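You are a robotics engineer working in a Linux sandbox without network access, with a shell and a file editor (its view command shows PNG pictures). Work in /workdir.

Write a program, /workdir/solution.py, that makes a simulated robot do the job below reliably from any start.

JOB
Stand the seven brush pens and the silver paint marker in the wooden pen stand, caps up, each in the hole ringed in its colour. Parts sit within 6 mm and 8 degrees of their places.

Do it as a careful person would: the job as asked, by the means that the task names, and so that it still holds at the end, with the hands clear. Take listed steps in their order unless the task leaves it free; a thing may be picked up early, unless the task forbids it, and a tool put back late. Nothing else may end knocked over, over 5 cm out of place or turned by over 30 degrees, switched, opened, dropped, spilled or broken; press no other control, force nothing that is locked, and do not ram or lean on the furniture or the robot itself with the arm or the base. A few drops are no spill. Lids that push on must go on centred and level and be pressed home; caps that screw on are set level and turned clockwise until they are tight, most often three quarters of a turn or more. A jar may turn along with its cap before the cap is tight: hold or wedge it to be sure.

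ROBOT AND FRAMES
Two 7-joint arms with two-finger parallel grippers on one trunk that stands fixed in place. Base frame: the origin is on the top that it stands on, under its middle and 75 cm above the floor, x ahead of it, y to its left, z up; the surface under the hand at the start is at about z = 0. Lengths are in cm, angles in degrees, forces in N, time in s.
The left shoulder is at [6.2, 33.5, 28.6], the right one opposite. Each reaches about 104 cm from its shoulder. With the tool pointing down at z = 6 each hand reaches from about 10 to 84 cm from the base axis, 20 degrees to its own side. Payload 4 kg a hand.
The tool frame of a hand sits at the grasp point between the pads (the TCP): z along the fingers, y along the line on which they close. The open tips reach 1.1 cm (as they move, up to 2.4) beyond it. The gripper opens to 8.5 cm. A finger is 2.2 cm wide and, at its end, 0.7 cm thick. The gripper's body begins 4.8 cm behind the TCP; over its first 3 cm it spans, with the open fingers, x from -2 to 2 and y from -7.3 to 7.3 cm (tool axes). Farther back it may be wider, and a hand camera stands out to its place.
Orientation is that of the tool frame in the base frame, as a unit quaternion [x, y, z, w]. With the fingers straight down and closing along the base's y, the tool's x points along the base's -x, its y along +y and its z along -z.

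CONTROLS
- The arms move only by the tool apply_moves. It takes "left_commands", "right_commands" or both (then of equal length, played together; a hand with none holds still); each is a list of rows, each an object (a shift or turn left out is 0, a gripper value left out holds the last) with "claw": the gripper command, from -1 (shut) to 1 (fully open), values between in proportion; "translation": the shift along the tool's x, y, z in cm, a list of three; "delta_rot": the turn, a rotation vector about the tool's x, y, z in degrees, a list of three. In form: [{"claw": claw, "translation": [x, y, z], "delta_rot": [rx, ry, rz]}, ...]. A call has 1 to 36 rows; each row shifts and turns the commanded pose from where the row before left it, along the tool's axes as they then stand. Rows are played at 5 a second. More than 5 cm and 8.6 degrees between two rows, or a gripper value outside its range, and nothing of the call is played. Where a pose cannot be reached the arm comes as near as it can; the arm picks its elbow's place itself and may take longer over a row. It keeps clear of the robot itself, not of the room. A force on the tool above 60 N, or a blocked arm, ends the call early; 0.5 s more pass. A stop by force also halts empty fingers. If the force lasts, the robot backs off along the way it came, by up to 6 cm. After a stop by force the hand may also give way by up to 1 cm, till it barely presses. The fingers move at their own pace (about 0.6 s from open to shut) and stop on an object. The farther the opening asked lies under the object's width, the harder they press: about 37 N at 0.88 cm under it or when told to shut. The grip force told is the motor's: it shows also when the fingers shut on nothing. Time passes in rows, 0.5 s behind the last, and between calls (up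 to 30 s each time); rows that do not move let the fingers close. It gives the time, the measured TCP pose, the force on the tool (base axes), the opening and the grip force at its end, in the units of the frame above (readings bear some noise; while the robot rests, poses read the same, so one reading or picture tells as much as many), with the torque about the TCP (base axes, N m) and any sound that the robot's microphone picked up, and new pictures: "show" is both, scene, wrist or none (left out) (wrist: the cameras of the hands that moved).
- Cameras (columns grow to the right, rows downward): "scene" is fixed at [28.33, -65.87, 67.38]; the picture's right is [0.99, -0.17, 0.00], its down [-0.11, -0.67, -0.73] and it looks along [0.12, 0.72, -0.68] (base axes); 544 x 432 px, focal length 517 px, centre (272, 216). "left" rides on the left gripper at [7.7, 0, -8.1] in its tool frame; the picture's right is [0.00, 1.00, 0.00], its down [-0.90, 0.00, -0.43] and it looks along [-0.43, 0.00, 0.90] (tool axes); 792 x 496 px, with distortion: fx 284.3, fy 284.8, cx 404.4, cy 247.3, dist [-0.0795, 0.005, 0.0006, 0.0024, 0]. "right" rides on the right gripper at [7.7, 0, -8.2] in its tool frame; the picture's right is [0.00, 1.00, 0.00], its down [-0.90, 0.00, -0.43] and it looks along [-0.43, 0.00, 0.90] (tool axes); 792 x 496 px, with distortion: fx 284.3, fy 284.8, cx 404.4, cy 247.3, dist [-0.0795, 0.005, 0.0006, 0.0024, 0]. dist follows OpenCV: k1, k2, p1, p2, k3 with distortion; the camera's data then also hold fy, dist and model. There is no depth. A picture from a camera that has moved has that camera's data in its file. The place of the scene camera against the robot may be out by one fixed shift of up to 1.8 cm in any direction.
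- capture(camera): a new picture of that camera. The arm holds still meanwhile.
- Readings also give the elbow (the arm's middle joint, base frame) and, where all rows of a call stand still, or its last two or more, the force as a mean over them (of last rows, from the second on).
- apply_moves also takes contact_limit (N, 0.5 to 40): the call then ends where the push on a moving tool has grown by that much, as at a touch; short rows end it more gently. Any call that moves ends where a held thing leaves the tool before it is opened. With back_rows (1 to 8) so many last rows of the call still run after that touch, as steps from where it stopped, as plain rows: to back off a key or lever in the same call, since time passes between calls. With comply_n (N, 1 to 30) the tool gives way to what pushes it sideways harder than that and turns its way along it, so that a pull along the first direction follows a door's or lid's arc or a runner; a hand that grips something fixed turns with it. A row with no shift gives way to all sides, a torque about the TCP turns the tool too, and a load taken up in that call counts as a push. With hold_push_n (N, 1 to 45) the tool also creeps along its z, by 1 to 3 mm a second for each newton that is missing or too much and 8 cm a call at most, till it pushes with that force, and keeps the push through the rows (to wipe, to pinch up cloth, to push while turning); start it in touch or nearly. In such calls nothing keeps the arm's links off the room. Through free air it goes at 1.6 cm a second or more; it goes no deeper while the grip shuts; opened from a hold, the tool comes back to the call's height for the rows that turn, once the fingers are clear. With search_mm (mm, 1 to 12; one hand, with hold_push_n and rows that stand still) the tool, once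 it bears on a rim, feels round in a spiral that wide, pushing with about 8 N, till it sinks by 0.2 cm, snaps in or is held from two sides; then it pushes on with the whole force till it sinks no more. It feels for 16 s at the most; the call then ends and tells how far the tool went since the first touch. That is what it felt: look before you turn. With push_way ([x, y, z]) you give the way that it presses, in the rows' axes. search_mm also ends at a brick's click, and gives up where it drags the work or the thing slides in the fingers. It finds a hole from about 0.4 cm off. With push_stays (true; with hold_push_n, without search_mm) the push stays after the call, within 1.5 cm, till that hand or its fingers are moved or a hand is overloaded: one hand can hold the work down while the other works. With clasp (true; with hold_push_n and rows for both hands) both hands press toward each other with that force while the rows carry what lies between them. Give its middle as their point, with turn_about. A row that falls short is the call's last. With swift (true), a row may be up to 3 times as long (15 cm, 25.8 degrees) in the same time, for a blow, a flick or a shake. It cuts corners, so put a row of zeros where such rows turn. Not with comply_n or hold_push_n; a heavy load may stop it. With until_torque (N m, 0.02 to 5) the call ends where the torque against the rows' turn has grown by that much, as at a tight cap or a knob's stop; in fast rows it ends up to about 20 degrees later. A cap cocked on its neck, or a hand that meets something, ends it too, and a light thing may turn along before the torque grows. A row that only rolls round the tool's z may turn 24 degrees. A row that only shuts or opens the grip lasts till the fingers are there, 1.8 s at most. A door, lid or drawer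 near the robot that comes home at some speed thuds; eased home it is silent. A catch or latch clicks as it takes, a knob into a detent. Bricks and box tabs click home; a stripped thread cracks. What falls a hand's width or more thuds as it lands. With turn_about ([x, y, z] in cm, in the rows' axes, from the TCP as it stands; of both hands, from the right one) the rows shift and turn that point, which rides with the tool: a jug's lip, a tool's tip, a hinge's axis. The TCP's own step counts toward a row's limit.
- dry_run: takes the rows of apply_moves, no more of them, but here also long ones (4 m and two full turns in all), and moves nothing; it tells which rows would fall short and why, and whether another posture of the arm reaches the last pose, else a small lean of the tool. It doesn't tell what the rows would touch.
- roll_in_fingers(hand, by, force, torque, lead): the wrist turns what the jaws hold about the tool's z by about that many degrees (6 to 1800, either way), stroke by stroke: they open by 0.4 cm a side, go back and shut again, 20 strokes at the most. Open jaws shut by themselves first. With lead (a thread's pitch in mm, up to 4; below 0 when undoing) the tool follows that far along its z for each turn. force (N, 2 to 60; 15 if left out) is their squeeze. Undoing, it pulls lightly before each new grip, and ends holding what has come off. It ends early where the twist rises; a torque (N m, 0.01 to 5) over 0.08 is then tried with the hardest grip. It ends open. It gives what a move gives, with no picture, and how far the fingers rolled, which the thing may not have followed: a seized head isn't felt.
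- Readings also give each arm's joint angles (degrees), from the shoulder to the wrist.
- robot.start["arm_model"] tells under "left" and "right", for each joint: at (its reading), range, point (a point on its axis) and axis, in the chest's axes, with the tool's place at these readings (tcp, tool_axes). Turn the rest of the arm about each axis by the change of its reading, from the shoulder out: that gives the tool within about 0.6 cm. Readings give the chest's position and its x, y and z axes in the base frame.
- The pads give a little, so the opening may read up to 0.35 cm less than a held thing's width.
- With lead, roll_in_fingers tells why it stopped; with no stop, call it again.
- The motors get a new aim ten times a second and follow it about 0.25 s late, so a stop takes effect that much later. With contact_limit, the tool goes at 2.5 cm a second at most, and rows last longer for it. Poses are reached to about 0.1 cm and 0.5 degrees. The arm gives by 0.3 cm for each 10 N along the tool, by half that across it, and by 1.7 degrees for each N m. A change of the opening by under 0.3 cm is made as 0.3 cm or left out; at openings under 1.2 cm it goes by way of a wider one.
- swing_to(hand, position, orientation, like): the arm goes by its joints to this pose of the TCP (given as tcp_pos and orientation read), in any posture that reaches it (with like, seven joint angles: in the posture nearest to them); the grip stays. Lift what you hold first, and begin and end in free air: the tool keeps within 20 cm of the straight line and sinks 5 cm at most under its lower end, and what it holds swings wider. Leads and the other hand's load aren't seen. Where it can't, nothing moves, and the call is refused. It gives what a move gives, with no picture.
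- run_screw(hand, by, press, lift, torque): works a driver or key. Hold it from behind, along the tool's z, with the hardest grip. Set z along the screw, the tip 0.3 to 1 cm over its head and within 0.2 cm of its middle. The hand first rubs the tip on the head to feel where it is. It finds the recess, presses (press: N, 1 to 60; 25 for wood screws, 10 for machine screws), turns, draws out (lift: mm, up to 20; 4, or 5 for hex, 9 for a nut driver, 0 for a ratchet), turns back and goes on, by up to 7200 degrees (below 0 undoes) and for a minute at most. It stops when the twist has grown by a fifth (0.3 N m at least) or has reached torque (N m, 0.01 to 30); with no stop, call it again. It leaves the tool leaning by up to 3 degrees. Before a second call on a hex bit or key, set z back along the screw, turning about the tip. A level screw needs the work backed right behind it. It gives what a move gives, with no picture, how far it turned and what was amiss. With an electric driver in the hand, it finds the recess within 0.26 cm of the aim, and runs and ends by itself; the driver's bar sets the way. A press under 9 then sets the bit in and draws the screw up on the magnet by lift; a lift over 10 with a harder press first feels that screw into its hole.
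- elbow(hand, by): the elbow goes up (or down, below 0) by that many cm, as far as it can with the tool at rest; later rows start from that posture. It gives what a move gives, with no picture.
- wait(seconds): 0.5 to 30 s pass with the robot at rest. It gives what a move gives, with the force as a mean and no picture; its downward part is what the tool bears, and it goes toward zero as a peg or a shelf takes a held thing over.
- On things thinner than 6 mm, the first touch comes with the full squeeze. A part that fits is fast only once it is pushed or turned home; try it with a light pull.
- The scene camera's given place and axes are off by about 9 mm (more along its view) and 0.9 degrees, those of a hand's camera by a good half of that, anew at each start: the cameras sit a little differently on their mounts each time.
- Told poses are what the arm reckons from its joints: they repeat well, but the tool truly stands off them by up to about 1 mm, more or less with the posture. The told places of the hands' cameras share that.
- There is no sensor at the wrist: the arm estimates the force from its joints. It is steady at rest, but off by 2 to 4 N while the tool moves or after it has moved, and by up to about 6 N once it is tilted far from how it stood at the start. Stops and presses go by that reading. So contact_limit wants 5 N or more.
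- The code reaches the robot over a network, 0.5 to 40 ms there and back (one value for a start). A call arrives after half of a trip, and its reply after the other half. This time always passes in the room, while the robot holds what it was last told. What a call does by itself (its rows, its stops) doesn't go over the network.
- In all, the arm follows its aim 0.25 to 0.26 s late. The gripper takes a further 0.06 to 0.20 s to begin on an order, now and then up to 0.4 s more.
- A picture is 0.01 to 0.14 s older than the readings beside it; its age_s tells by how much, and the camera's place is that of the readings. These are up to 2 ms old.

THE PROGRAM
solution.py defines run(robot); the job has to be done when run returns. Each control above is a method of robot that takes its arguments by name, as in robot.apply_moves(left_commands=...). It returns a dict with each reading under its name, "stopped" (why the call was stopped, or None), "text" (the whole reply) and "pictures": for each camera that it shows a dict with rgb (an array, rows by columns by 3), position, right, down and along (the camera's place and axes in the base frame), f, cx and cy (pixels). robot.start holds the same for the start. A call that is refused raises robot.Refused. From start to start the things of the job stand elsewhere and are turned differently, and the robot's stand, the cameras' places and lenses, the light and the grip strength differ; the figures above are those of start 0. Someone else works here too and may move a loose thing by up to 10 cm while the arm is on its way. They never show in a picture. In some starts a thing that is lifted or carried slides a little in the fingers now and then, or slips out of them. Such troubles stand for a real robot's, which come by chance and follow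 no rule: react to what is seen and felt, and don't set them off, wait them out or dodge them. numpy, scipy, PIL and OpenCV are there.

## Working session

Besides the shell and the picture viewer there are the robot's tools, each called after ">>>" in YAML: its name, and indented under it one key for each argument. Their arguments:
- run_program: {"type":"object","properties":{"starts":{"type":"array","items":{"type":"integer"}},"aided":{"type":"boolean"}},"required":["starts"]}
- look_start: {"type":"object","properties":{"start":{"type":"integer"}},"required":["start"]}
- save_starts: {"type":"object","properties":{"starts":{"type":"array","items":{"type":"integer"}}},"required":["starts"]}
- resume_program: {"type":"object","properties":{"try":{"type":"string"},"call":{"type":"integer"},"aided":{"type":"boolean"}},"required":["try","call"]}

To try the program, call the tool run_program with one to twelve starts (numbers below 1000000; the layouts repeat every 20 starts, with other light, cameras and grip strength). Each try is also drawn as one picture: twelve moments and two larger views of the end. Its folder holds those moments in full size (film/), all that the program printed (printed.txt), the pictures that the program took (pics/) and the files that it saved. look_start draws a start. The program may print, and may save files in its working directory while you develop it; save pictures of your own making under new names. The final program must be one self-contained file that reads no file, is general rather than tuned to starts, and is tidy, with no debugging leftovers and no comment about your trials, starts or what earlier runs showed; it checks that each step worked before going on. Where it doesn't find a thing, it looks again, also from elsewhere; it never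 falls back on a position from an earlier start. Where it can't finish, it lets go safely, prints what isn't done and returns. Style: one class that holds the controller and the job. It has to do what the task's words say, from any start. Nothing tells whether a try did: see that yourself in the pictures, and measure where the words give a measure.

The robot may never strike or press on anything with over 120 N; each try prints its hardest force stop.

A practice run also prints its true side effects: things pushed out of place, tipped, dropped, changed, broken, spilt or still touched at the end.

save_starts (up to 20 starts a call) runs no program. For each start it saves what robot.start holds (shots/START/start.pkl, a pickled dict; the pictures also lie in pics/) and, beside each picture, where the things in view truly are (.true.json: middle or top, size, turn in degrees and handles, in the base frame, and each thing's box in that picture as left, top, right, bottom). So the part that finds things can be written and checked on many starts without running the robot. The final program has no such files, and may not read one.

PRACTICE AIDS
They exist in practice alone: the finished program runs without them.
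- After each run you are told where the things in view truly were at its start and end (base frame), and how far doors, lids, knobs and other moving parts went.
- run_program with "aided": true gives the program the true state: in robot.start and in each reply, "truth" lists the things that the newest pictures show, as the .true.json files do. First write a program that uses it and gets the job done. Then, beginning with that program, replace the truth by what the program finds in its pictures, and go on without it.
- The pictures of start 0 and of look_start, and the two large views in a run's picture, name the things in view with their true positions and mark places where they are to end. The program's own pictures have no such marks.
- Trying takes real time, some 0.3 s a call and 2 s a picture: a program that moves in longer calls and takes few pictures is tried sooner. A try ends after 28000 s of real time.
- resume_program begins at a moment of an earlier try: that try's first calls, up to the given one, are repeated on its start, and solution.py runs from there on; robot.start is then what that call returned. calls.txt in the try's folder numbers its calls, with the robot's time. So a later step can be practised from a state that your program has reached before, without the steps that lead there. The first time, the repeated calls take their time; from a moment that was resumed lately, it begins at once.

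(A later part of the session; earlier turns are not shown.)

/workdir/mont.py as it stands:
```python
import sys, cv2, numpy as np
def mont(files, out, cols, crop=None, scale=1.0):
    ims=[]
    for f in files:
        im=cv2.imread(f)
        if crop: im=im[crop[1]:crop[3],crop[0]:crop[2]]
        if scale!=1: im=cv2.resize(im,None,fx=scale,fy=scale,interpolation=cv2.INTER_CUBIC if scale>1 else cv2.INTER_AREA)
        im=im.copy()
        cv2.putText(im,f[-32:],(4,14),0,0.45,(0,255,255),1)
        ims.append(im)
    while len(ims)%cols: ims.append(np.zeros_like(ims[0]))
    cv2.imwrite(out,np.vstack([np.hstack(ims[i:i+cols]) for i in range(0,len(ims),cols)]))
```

View /workdir/pics/m3.png

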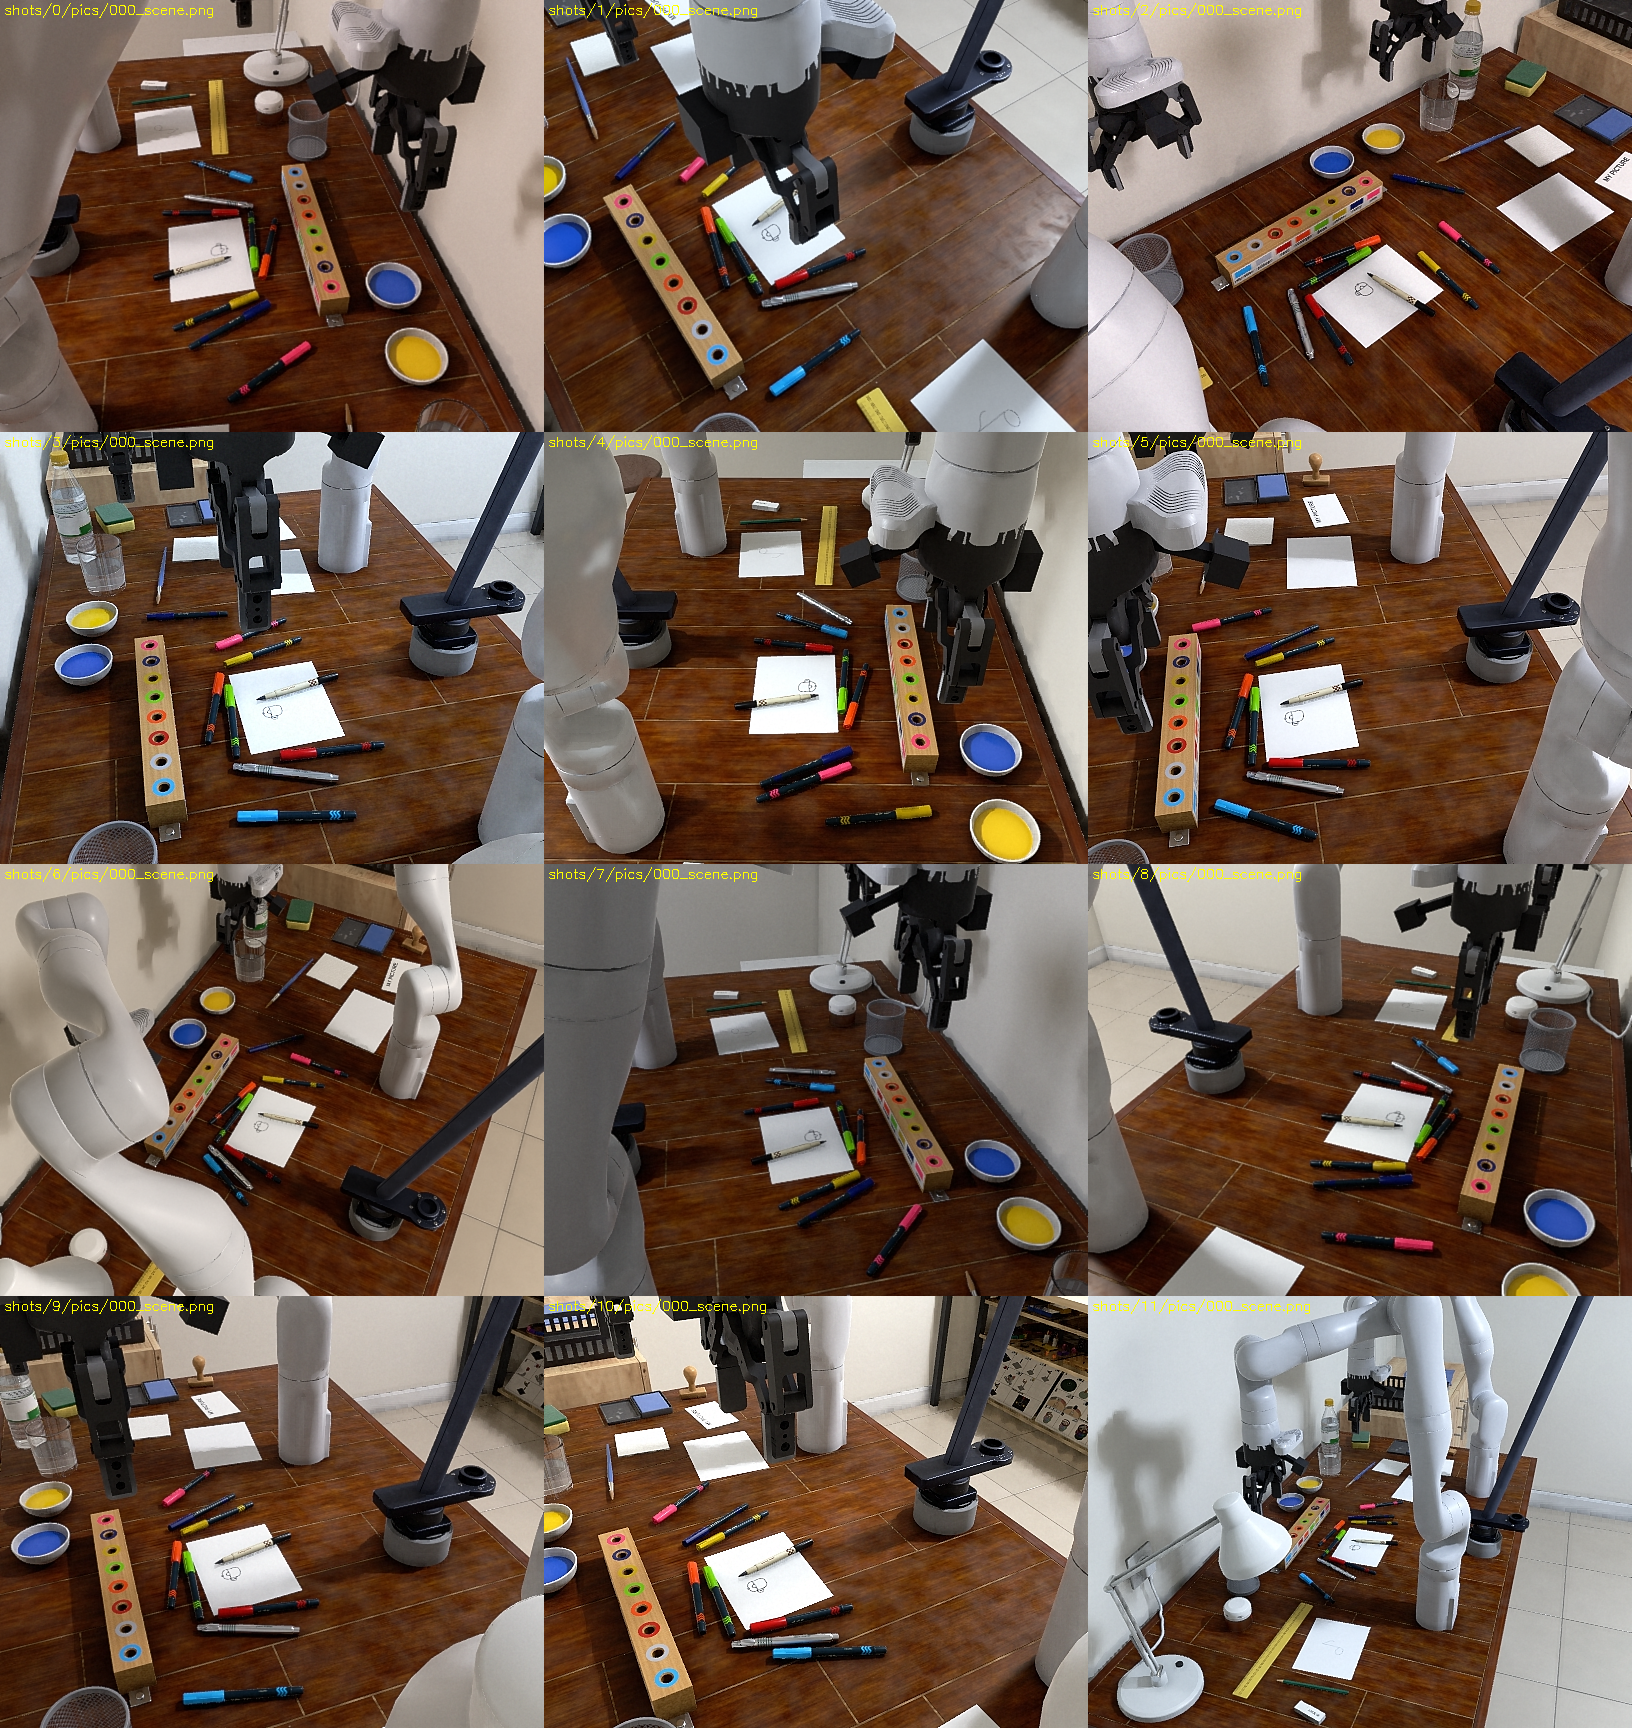

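```bash
mkdir -p /workdir/dev && cd /workdir && cat > dev/base.py <<'E'
import numpy as np, pickle, cv2
from scipy.spatial.transform import Rotation as Rot
DOWN=np.array([[-1.,0,0],[0,1,0],[0,0,-1]])
def Rz(a): return Rot.from_euler('z',a,degrees=True).as_matrix()
def Ry(a): return Rot.from_euler('y',a,degrees=True).as_matrix()
def Rx(a): return Rot.from_euler('x',a,degrees=True).as_matrix()
class B:
    def __init__(s,robot):
        s.r=robot; s.st=dict(robot.start); s.n=0; s.log=[]
    def upd(s,rep):
        s.st.update(rep); return rep
    def pose(s,h):
        return np.array(s.st[h+'_tcp_pos'],float),Rot.from_quat(s.st[h+'_orientation']).as_matrix()
    def rows(s,p0,R0,p,R,step=4.,turn=7.,claw=None):
        rv=Rot.from_matrix(R0.T@R).as_rotvec()
        n=int(max(1,np.ceil(np.linalg.norm(p-p0)/step),np.ceil(np.degrees(np.linalg.norm(rv))/turn)))
        out=[]
        for i in range(n):
            Ri=R0@Rot.from_rotvec(rv*i/n).as_matrix()
            row={'translation':list(Ri.T@(p-p0)/n),'delta_rot':list(np.degrees(rv)/n)}
            if claw is not None: row['claw']=claw
            out.append(row)
        return out
    def goto(s,h,p,R=None,step=4.,turn=7.,claw=None,**kw):
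        p0,R0=s.pose(h); p=np.array(p,float)
        if R is None: R=R0
        rows=s.rows(p0,R0,p,R,step,turn,claw)
        for i in range(0,len(rows),36):
            rep=s.upd(s.r.apply_moves(**{h+'_commands':rows[i:i+36]},**kw))
        p1,R1=s.pose(h)
        print('goto',h,p.round(2),'err',(p1-p).round(2),np.degrees(Rot.from_matrix(R.T@R1).as_rotvec()).round(2),'stop',rep['stopped'],'F',rep[h+'_contact_force'],'w',rep[h+'_width'],'q',rep[h+'_joint angles'] if h+'_joint angles' in rep else None,'t',rep['time'])
        return rep
    def grip(s,h,claw):
        rep=s.upd(s.r.apply_moves(**{h+'_commands':[{'claw':claw}]}))
        print('grip',h,claw,rep[h+'_width'],rep[h+'_grip_force'])
        return rep
    def cap(s,c,tag):
        rep=s.r.capture(camera=c)
        pic=dict(rep['pictures'][c]); pic['tag']=tag; pic['cam']=c
        for h in('left','right'): pic[h]=s.pose(h); pic[h+'_width']=s.st[h+'_width']
        if 'truth' in rep: pic['truth']=rep['truth']
        pickle.dump(pic,open(f'cap_{s.n:03d}_{tag}.pkl','wb')); s.n+=1
        if s.n==1: print(rep.keys(), rep['text'])
        return pic
E
cat dev/base.py > solution.py; cat >> solution.py <<'E'
def run(robot):
    b=B(robot)
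    print(robot.start.get('truth'))
    b.goto('right',[42,-30,30],DOWN)
    b.goto('left',[40,0,25],DOWN); b.cap('left','over')
    for y in (8,-2,-12):
        b.goto('left',[48,y,10],DOWN); b.cap('left','stand')
    for y in (-12,-2,8):
        b.goto('left',[42,y,10],DOWN); b.cap('left','stand')
    b.goto('left',[31,8,9],DOWN); b.cap('left','pens')
    b.goto('left',[37,-4,9],DOWN); b.cap('left','pens')
    b.goto('left',[30,-19,9],DOWN); b.cap('left','pens')
    for c in (0,-0.3,-0.5,-0.6,-0.7,-1):
        b.grip('left',c); b.cap('left','claw')
    b.grip('left',1)
    b.goto('left',[38,10,22],DOWN)
    b.goto('right',[38,-22,16],DOWN)
    b.goto('left',[38,8,22],Rz(-90)@Ry(-60)@DOWN); b.cap('left','grip')
    b.grip('right',-0.5); b.cap('left','grip')
    b.goto('right',[38,-22,16],Rz(90)@DOWN); b.cap('left','grip')
    b.grip('right',1); b.cap('left','grip')
    b.cap('scene','scene')
E
```

```text
(no output)
```

>>> run_program:
  starts: [0]
  aided: true

```text
start 0: the program ran to its end; ended at 38 s after 45 calls; force stops 0; side effects: none; picture: runs/003_start0/film.png
truly, at the start (base frame, cm): sky blue brush pen middle [30.8, 17.5, 0.6], turned -127.0 degrees; paint marker middle [29.6, 8.2, 0.6], turned -112.0 degrees; red brush pen middle [25.8, 5.6, 0.6], turned -99.0 degrees; orange brush pen middle [37.6, -4.6, 0.6], turned 161.0 degrees; lime brush pen middle [34.9, -2.3, 0.6], turned 175.0 degrees; yellow brush pen middle [26.9, -17.2, 0.6], turned -73.0 degrees; navy brush pen middle [28.8, -20.1, 0.6], turned -66.0 degrees; pink brush pen middle [33.4, -28.7, 0.6], turned -62.0 degrees; dish of yellow paint middle [54.0, -30.5, 1.5], turned -90.0 degrees; pink pen cap middle [37.9, -26.3, 0.7], turned -62.0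 degrees; dish of blue paint middle [55.0, -18.0, 1.5], turned -90.0 degrees; lid middle [57.0, -57.0, 21.0], turned -90.0 degrees; rinsing glass middle [52.0, -44.0, 4.6], turned -90.0 degrees; sky blue pen cap middle [35.0, 14.5, 0.6], turned -127.0 degrees; paint marker cap middle [34.9, 6.1, 0.6], turned -112.0 degrees; navy pen cap middle [33.5, -17.9, 0.7], turned -66.0 degrees
truly, at the end (base frame, cm): sky blue brush pen middle [30.8, 17.5, 0.6], turned -127.0 degrees; paint marker middle [29.6, 8.2, 0.6], turned -112.0 degrees; red brush pen middle [25.8, 5.6, 0.6], turned -99.0 degrees; orange brush pen middle [37.6, -4.6, 0.6], turned 161.0 degrees; lime brush pen middle [34.9, -2.3, 0.6], turned 175.0 degrees; yellow brush pen middle [26.9, -17.2, 0.6], turned -73.0 degrees; navy brush pen middle [28.8, -20.1, 0.6], turned -66.0 degrees; pink brush pen middle [33.4, -28.7, 0.6], turned -62.0 degrees; pink pen cap middle [37.9, -26.3, 0.7], turned -62.0 degrees; navy pen cap middle [33.5, -17.9, 0.7], turned -66.0 degrees; yellow pen cap middle [31.8, -15.7, 0.7], turned -73.0 degrees; orange pen cap middle [36.0, -9.5, 0.7], turned 161.0 degrees; lime pen cap middle [34.6, -7.4, 0.6], turned 175.0 degrees; paint marker cap middle [34.9, 6.1, 0.6], turned -112.0 degrees; sky blue pen cap middle [35.0, 14.5, 0.6], turned -127.0 degrees; dish of blue paint middle [55.0, -18.0, 1.5], turned -90.0 degrees
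truly, parts that move: dial turns from 0 (shut) to 355 (open) degrees: 0 at the start, 0 to 0 on the way, 0 at the end
 [28.5, 27.4, -24.1, 84.1, 11.5, 71.0, 126.1] t 2.5
dict_keys(['stopped', 'text', 'taken', 'truth', 'pictures']) taken
goto left [48.  8. 10.] err [-0.03 -0.03  0.04] [0.   0.11 0.  ] stop None F [-0.3, 1.2, 1.6] w 8.53 q [18.2, 39.3, -19.8, 94.1, 16.3, 49.5, 135.6] t 4.2
goto left [48. -2. 10.] err [-0.02 -0.02  0.02] [-0.23  0.11  0.  ] stop None F [0.0, 2.2, 1.7] w 8.53 q [28.9, 45.6, -19.6, 80.8, 16.8, 56.7, 127.7] t 5.4
goto left [ 48. -12.  10.] err [ 0.07 -0.03  0.12] [ 0.11 -0.34  0.  ] stop None F [-0.3, 1.8, 2.0] w 8.53 q [39.0, 53.3, -17.7, 63.2, 15.8, 65.3, 123.5] t 6.6
goto left [ 42. -12.  10.] err [-0.02  0.06  0.02] [ 0.34 -0.11  0.  ] stop None F [1.1, 3.2, 0.3] w 8.53 q [41.6, 48.5, -18.4, 74.2, 15.8, 59.5, 117.8] t 7.6
goto left [42. -2. 10.] err [-0.03 -0.02  0.08] [ 0.23  0.   -0.11] stop None F [0.8, 0.7, 1.0] w 8.53 q [31.6, 40.6, -20.1, 91.5, 16.6, 50.7, 122.2] t 8.8
goto left [42.  8. 10.] err [ 0.08 -0.03 -0.02] [-0.23  0.11  0.11] stop None F [0.1, -0.5, 2.3] w 8.53 q [21.0, 34.6, -20.2, 104.1, 16.5, 44.4, 130.3] t 10.8
goto left [31.  8.  9.] err [ 0.02 -0.08 -0.02] [-0.23 -0.23  0.11] stop None F [0.9, 2.8, 1.6] w 8.53 q [30.6, 27.7, -19.3, 120.7, 16.5, 34.0, 118.5] t 11.9
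goto left [37. -4.  9.] err [-0.02  0.2   0.08] [0.23 0.23 0.  ] stop None F [0.4, 1.7, 0.0] w 8.53 q [37.7, 39.2, -18.6, 96.3, 15.5, 47.0, 117.0] t 14.1
goto left [ 30. -19.   9.] err [ 0.03 -0.02 -0.11] [-0.23 -0.23 -0.11] stop None F [1.4, 1.8, 0.3] w 8.53 q [55.8, 49.1, -18.0, 75.1, 16.2, 58.3, 103.4] t 15.7
grip left 0 4.28 0.0
grip left -0.3 3.0 0.0
grip left -0.5 2.09 0.2
grip left -0.6 1.68 0.0
grip left -0.7 1.27 0.0
grip left -1 0.0 29.3
grip left 1 8.53 0.0
goto left [38. 10. 22.] err [-0.07  0.04 -0.05] [0.   0.11 0.  ] stop None F [0.9, 3.2, 1.7] w 8.53 q [17.8, 18.7, -23.1, 102.9, 8.2, 60.1, 136.1] t 26.8
goto right [ 38. -22.  16.] err [-0.11  0.    0.02] [0.   0.   0.11] stop None F [0.2, -0.5, 0.2] w 8.53 q [-29.5, 32.8, -69.0, 117.5, 37.7, 55.9, 120.7] t 28.5
goto left [38.  8. 22.] err [0.02 0.33 0.44] [ -9.27   9.12 -12.97] stop stopped in row 14 (left hand): the arm was blocked (forearm on something outside); the commanded pose is now the measured one F [0.7, 2.5, 2.4] w 8.53 q [-50.5, 59.3, -94.8, 131.5, 61.3, 23.2, 175.6] t 32.2
grip right -0.5 2.09 0.1
goto right [ 38. -22.  16.] err [0.08 0.   0.07] [-0.08 -0.24  0.16] stop None F [-0.5, -1.4, -1.3] w 2.09 q [-27.7, 73.1, -110.2, 117.2, 65.4, 99.1, 175.3] t 36.8
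grip right 1 8.53 0.0
```

View /workdir/runs/003_start0/film.png

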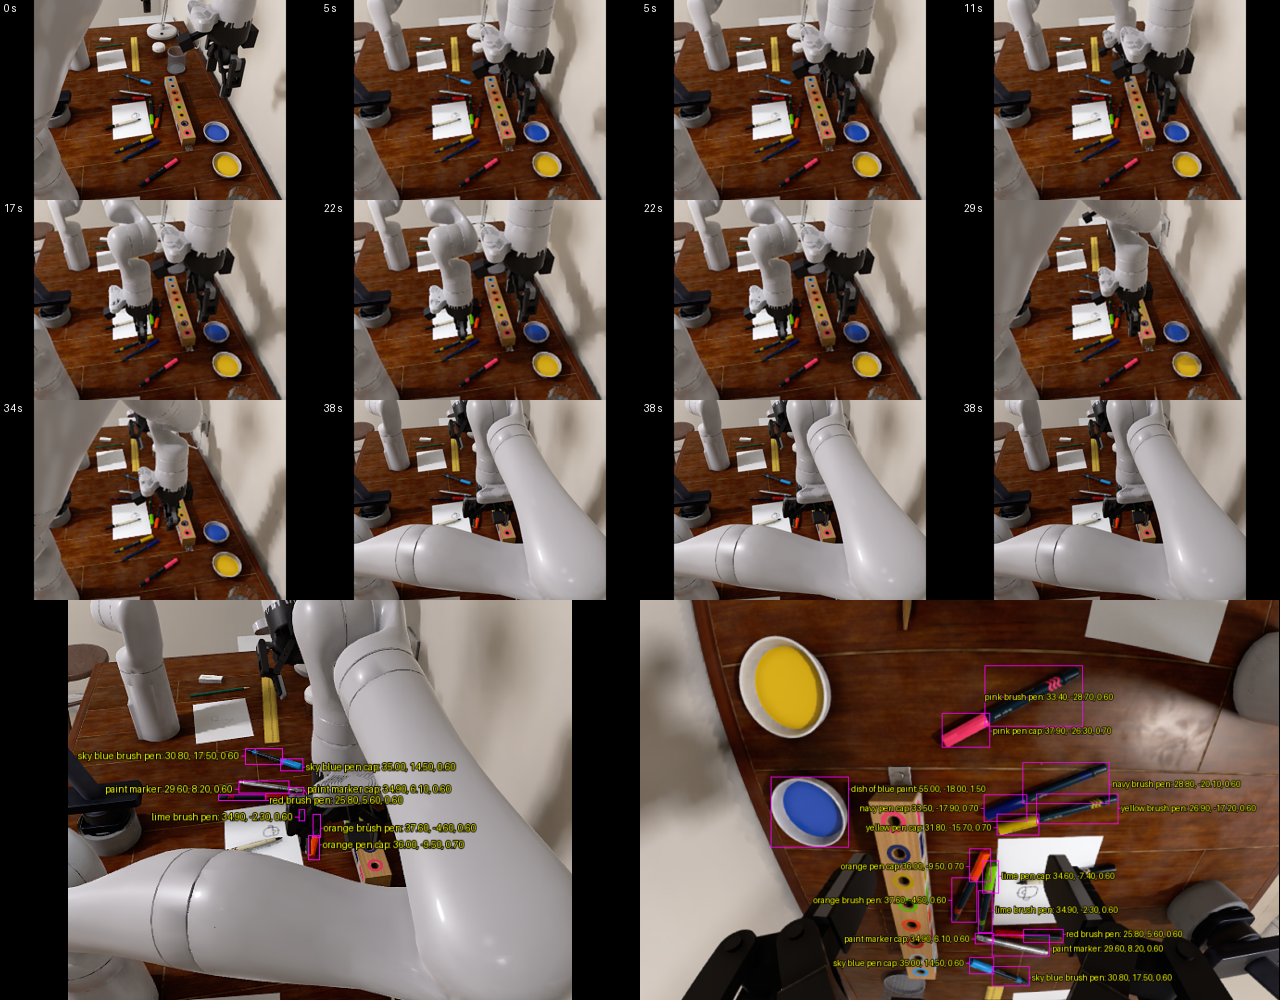

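```bash
cd /workdir/runs/003_start0; ls . pics film; head -c 3000 printed.txt; cat calls.txt | head -20
```

```text
.:
calls.txt
cap_000_over.pkl
cap_001_stand.pkl
cap_002_stand.pkl
cap_003_stand.pkl
cap_004_stand.pkl
cap_005_stand.pkl
cap_006_stand.pkl
cap_007_pens.pkl
cap_008_pens.pkl
cap_009_pens.pkl
cap_010_claw.pkl
cap_011_claw.pkl
cap_012_claw.pkl
cap_013_claw.pkl
cap_014_claw.pkl
cap_015_claw.pkl
cap_016_grip.pkl
cap_017_grip.pkl
cap_018_grip.pkl
cap_019_grip.pkl
cap_020_scene.pkl
film
film.png
pics
printed.txt
solution.py

film:
00_0s.png
01_5s.png
02_5s.png
03_11s.png
04_17s.png
05_22s.png
06_22s.png
07_29s.png
08_34s.png
09_38s.png
10_38s.png
11_38s.png

pics:
000_left.json
000_left.png
000_right.json
000_right.png
000_scene.json
000_scene.png
003_left.json
003_left.png
005_left.json
005_left.png
008_left.json
008_left.png
010_left.json
010_left.png
012_left.json
012_left.png
014_left.json
014_left.png
017_left.json
017_left.png
019_left.json
019_left.png
021_left.json
021_left.png
023_left.json
023_left.png
026_left.json
026_left.png
028_left.json
028_left.png
030_left.json
030_left.png
032_left.json
032_left.png
035_left.json
035_left.png
037_left.json
037_left.png
043_left.json
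043_left.png
046_left.json
046_left.png
048_left.json
048_left.png
050_left.json
050_left.png
051_scene.json
051_scene.png
[{'name': 'sky blue brush pen', 'centre': [30.8, 17.5, 0.6], 'size': [1.1, 1.1, 13.0], 'yaw': -127.0, 'tilt': 90, 'foot_top_z': [0.0, 1.2]}, {'name': 'paint marker', 'centre': [29.6, 8.2, 0.6], 'size': [1.1, 1.1, 12.6], 'yaw': -112.0, 'tilt': 90, 'foot_top_z': [0.0, 1.1]}, {'name': 'red brush pen', 'centre': [25.8, 5.6, 0.6], 'size': [1.1, 1.1, 13.0], 'yaw': -99.0, 'tilt': 90, 'foot_top_z': [0.0, 1.2]}, {'name': 'orange brush pen', 'centre': [37.6, -4.6, 0.6], 'size': [1.1, 1.1, 13.0], 'yaw': 161.0, 'tilt': 90, 'foot_top_z': [0.0, 1.2]}, {'name': 'lime brush pen', 'centre': [34.9, -2.3, 0.6], 'size': [1.1, 1.1, 13.0], 'yaw': 175.0, 'tilt': 90, 'foot_top_z': [0.0, 1.2]}, {'name': 'yellow brush pen', 'centre': [26.9, -17.2, 0.6], 'size': [1.1, 1.1, 13.0], 'yaw': -73.0, 'tilt': 90, 'foot_top_z': [0.0, 1.2]}, {'name': 'navy brush pen', 'centre': [28.8, -20.1, 0.6], 'size': [1.1, 1.1, 13.0], 'yaw': -66.0, 'tilt': 90, 'foot_top_z': [0.0, 1.2]}, {'name': 'pink brush pen', 'centre': [33.4, -28.7, 0.6], 'size': [1.1, 1.1, 13.0], 'yaw': -62.0, 'tilt': 90, 'foot_top_z': [0.0, 1.2]}, {'name': 'dish of yellow paint', 'centre': [54.0, -30.5, 1.5], 'size': [8.5, 8.3, 3.0], 'yaw': -90.0, 'tilt': 0, 'foot_top_z': [0.0, 3.0]}, {'name': 'pink pen cap', 'centre': [37.9, -26.3, 0.7], 'size': [1.3, 1.4, 4.7], 'yaw': -62.0, 'tilt': 90, 'foot_top_z': [0.0, 1.4]}, {'name': 'dish of blue paint', 'centre': [55.0, -18.0, 1.5], 'size': [8.5, 8.3, 3.0], 'yaw': -90.0, 'tilt': 0, 'foot_top_z': [0.0, 3.0]}, {'name': 'lid', 'centre': [57.0, -57.0, 21.0], 'size': [3.2, 3.2, 1.3], 'yaw': -90.0, 'tilt': 0, 'foot_top_z': [20.4, 21.7]}, {'name': 'rinsing glass', 'centre': [52.0, -44.0, 4.6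], 'size': [8.0, 7.8, 9.2], 'yaw': -90.0, 'tilt': 0, 'foot_top_z': [0.0, 9.2]}, {'name': 'sky blue pen cap', 'centre': [35.0, 14.5, 0.6], 'size': [1.4, 1.2, 4.7], 'yaw': -127.0, 'tilt': 90, 'foot_top_z': [0.0, 1.3]}, {'name': 'paint marker cap', 'centre': [34.9, 6.1, 0.6], 'size': [1.3, 1.1, 2.8], 'yaw': -112.0, 'tilt': 90, 'foot_top_z': [0.0, 1.1]}, {'name': 'navy pen cap', 'centre': [33.5, -17.9, 0.7], 'size': [1.3, 1.4, 4.7], 'yaw': -66.0, 'tilt': 90, 'foot_top_z': [0.0, 1.4]}]
goto right [ 42. -30.  30.] err [-0.05 -0.04 -0.02] [ 0.   -0.23  0.11] stop None F [0.2, -1.2, -0.7] w 8.53 q [-51.6, 28.0, -83.2, 97.5, 28.4, 80.0, 143.9] t 1.0
goto left [40.  0. 25.] err [ 0.02  0.01 -0.04] [-0.11  0.11  0.  ] stop None F [-0.2, 1.8, 1.7] w 8.53 q [28.5, 27.4, -24.1, 84.1, 11.5, 71.0, 126.1] t 2.5
dict_keys(['stopped', 'text', 'taken', 'truth', 'pictures']) taken
goto left [48.  8. 10.] err [-0.03 -0.03  0.04] [0.   0.11 0.  ] stop None F [-0.3, 1.2, 1.6] w 8.53 q [18.2, 39.3, -19.8, 94.1, 16.3, 49.5, 135.6] t 4.2
goto left [48. -2. 10.] err [-0.02 -0.02  0.02] [-0.23  0.11  0.  ] stop None F [0.0, 2.2, 1.7] w 8.53 q [28.9, 45.6, -19.6, 80.8, 16.8, 56.7, 127.7] t 5.4
goto left [ 48. -12.  10.] err [ 0.07 -0.03  0.12] [ 0.11 -0.34  0.  ] stop None F [-0.3, 1.8, 2.0] w 8.53 q [39.0, 53.3, -17.7, 63.2, 15.1 1.0 s apply_moves
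2 2.5 s apply_moves
3 2.5 s capture
4 4.2 s apply_moves
5 4.2 s capture
6 5.4 s apply_moves
7 5.4 s capture
8 6.6 s apply_moves
9 6.6 s capture
10 7.6 s apply_moves
11 7.6 s capture
12 8.8 s apply_moves
13 8.8 s capture
14 10.8 s apply_moves
15 10.8 s capture
16 11.9 s apply_moves
17 12.0 s capture
18 14.1 s apply_moves
19 14.2 s capture
20 15.7 s apply_moves
```

```bash
cd /workdir; python3 -c "
from mont import *
d='runs/003_start0/pics/'
mont([d+f'{i:03d}_left.png' for i in (5,8,10,12,14,17)],'pics/a.png',2)
mont([d+f'{i:03d}_left.png' for i in (19,21,23,28,30,37)],'pics/b.png',2)
mont([d+f'{i:03d}_left.png' for i in (43,46,48,50)],'pics/c.png',2)
"
```

```text
(no output)
```

View /workdir/pics/a.png

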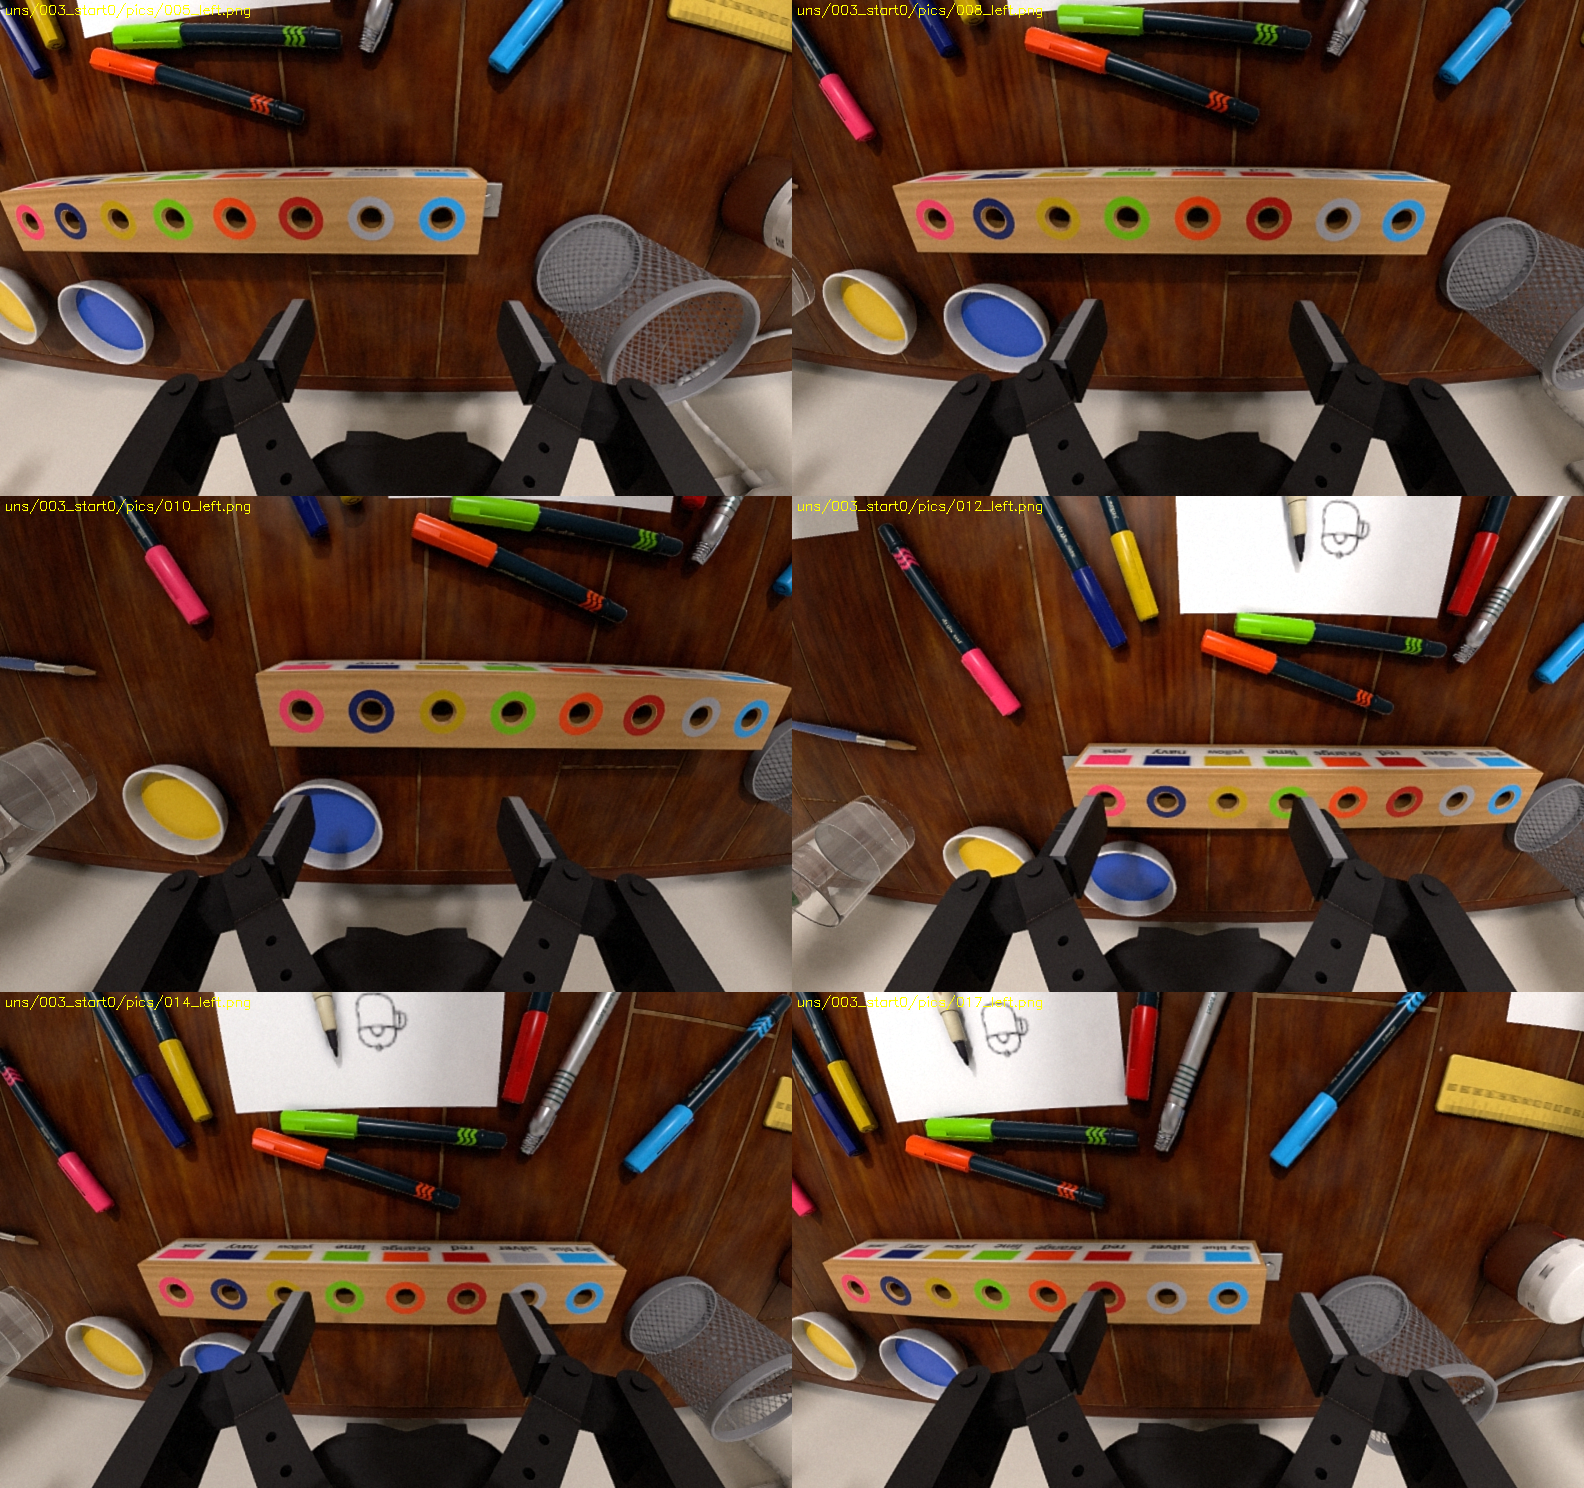

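View /workdir/pics/b.png

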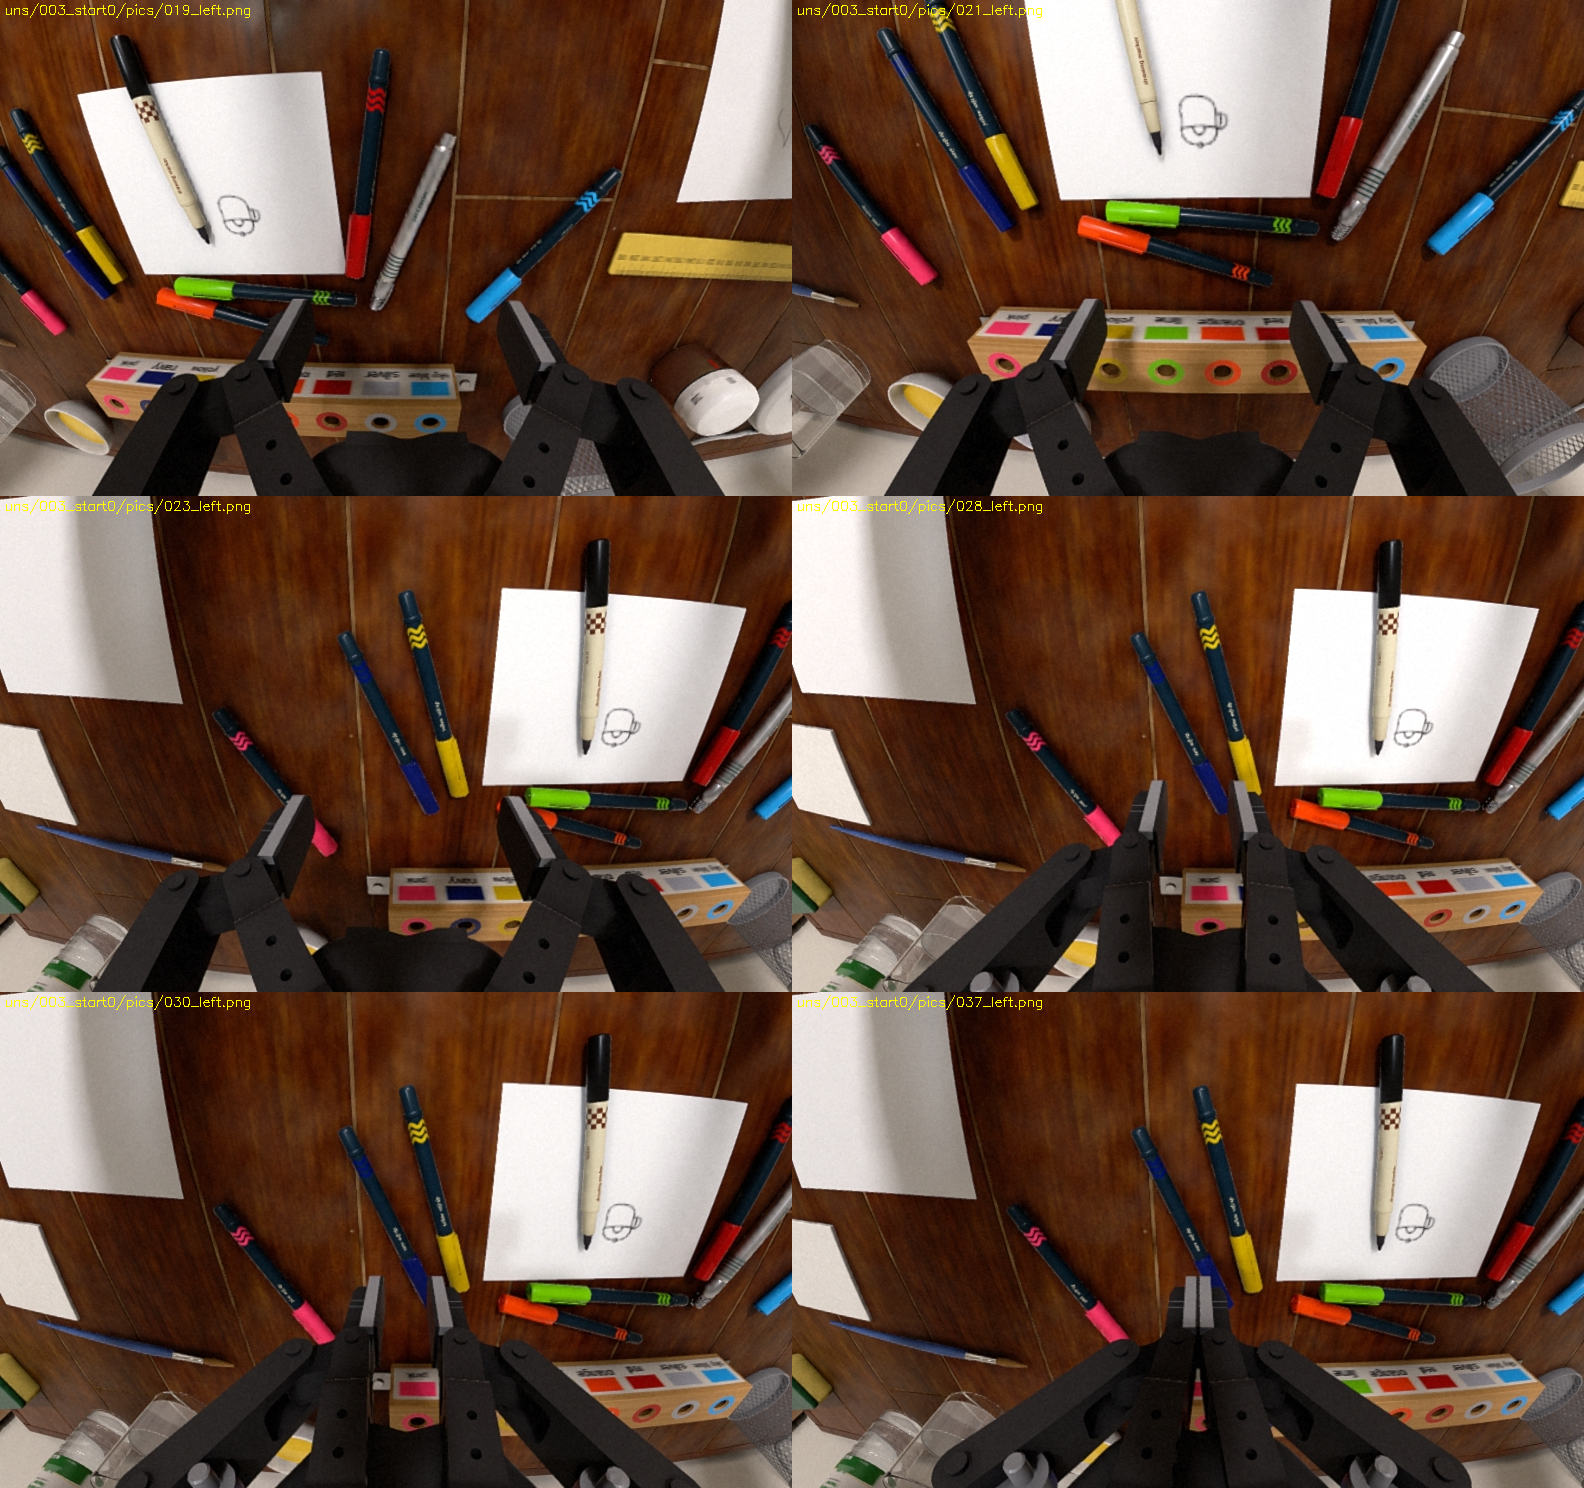

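View /workdir/pics/c.png

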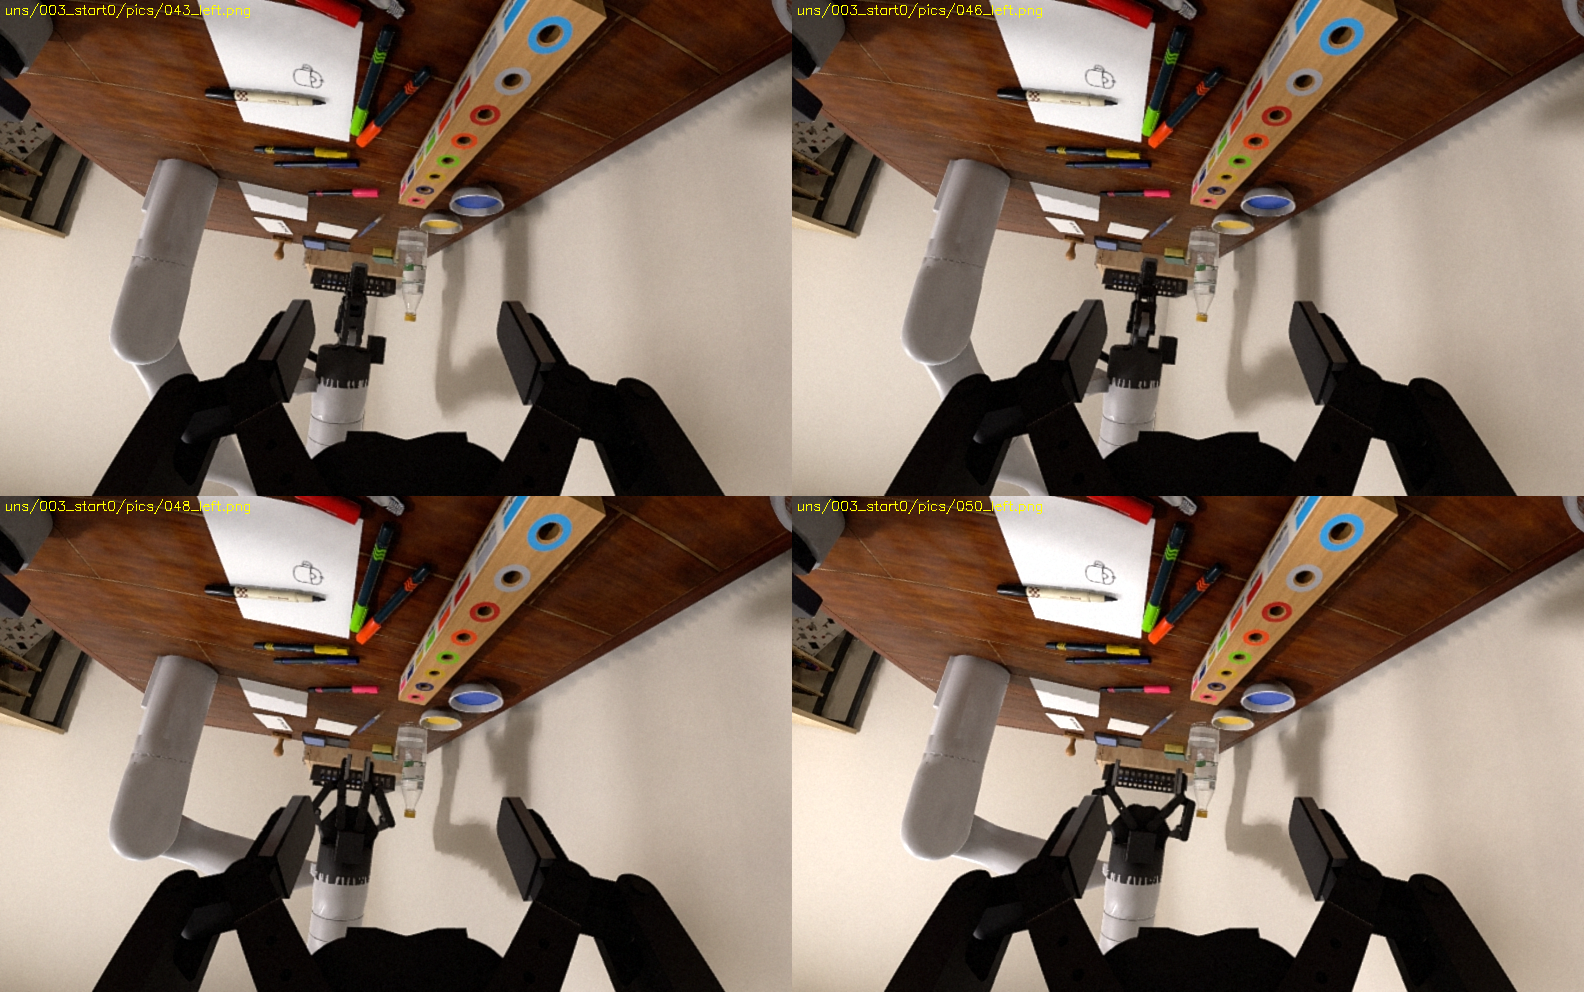

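```bash
cd /workdir; cat > dev/cam.py <<'E'
import numpy as np, cv2, pickle, glob, json
class Cam:
    def __init__(s,pic):
        s.rgb=pic.get('rgb'); s.p=np.array(pic['position'],float)
        s.R=np.array([pic['right'],pic['down'],pic['along']],float).T
        s.K=np.array([[pic['f'],0,pic['cx']],[0,pic.get('fy',pic['f']),pic['cy']],[0,0,1.]])
        s.d=np.array(pic.get('dist',[0]*5),float)
    def proj(s,P):
        P=np.asarray(P,float); c=(P.reshape(-1,3)-s.p)@s.R
        x=c[:,0]/c[:,2]; y=c[:,1]/c[:,2]; r2=x*x+y*y
        k1,k2,p1,p2,k3=s.d; g=1+k1*r2+k2*r2*r2+k3*r2**3
        xd=x*g+2*p1*x*y+p2*(r2+2*x*x); yd=y*g+p1*(r2+2*y*y)+2*p2*x*y
        return np.stack([s.K[0,0]*xd+s.K[0,2],s.K[1,1]*yd+s.K[1,2]],-1).reshape(P.shape[:-1]+(2,))
    def ray(s,uv):
        uv=np.asarray(uv,float)
        n=cv2.undistortPointsIter(uv.reshape(-1,1,2),s.K,s.d,None,None,(3,50,1e-9)).reshape(-1,2)
        d=np.c_[n,np.ones(len(n))]@s.R.T
        return (d/np.linalg.norm(d,axis=1)[:,None]).reshape(uv.shape[:-1]+(3,))
    def onz(s,uv,z):
        d=s.ray(uv); return s.p+d*((z-s.p[2])/d[...,2:3])
    def ortho(s,x0,x1,y0,y1,z,res):
        xs=np.arange(x0,x1,res); ys=np.arange(y0,y1,res)
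        X,Y=np.meshgrid(xs,ys,indexing='ij')
        uv=s.proj(np.stack([X,Y,np.full_like(X,z)],-1)).astype(np.float32)
        return cv2.remap(s.rgb,uv[...,0],uv[...,1],cv2.INTER_CUBIC)
def tri(cams,uvs):
    A=np.zeros((3,3));b=np.zeros(3)
    for c,uv in zip(cams,uvs):
        d=c.ray(uv); M=np.eye(3)-np.outer(d,d); A+=M; b+=M@c.p
    P=np.linalg.solve(A,b)
    return P,[np.linalg.norm(c.proj(P)-uv).round(1) for c,uv in zip(cams,uvs)]
def load(run,i): return pickle.load(open(glob.glob(f'/workdir/runs/{run}/cap_{i:03d}_*.pkl')[0],'rb'))
def loadpic(path):
    d=json.load(open(path.replace('.png','.json'))); d['rgb']=cv2.imread(path)[...,::-1].copy(); return d
def save(f,rgb): cv2.imwrite('/workdir/pics/'+f,np.ascontiguousarray(rgb[...,::-1]))
E
cd dev; python3 - <<'E'
from cam import *
C=[Cam(load('003_start0',i)) for i in range(1,7)]
print('sky',tri([C[0],C[1],C[2],C[4],C[5]],[(442,218),(1403-792,219),(751,717-496),(585,1296-992),(1228-792,1297-992)]))
print('pink',tri([C[0],C[1],C[2],C[4],C[5]],[(31,221),(935-792,218),(301,711-496),(176,1292-992),(855-792,1289-992)]))
print('lime',tri([C[0],C[1],C[2],C[4],C[5]],[(173,218),(1127-792,217),(513,712-496),(344,1296-992),(993-792,1293-992)]))
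save('a.png',np.vstack([c.ortho(41,49,-20,16,4.5,0.025) for c in C[:4]]))
E
```

```text
Traceback (most recent call last):
  File "<stdin>", line 2, in <module>
  File "/workdir/dev/cam.py", line 5, in __init__
    s.R=np.array([pic['right'],pic['down'],pic['along']],float).T
        ~~~~~~~~^^^^^^^^^^^^^^^^^^^^^^^^^^^^^^^^^^^^^^^^^^^^^^^
ValueError: setting an array element with a sequence. The requested array has an inhomogeneous shape after 1 dimensions. The detected shape was (3,) + inhomogeneous part.
```

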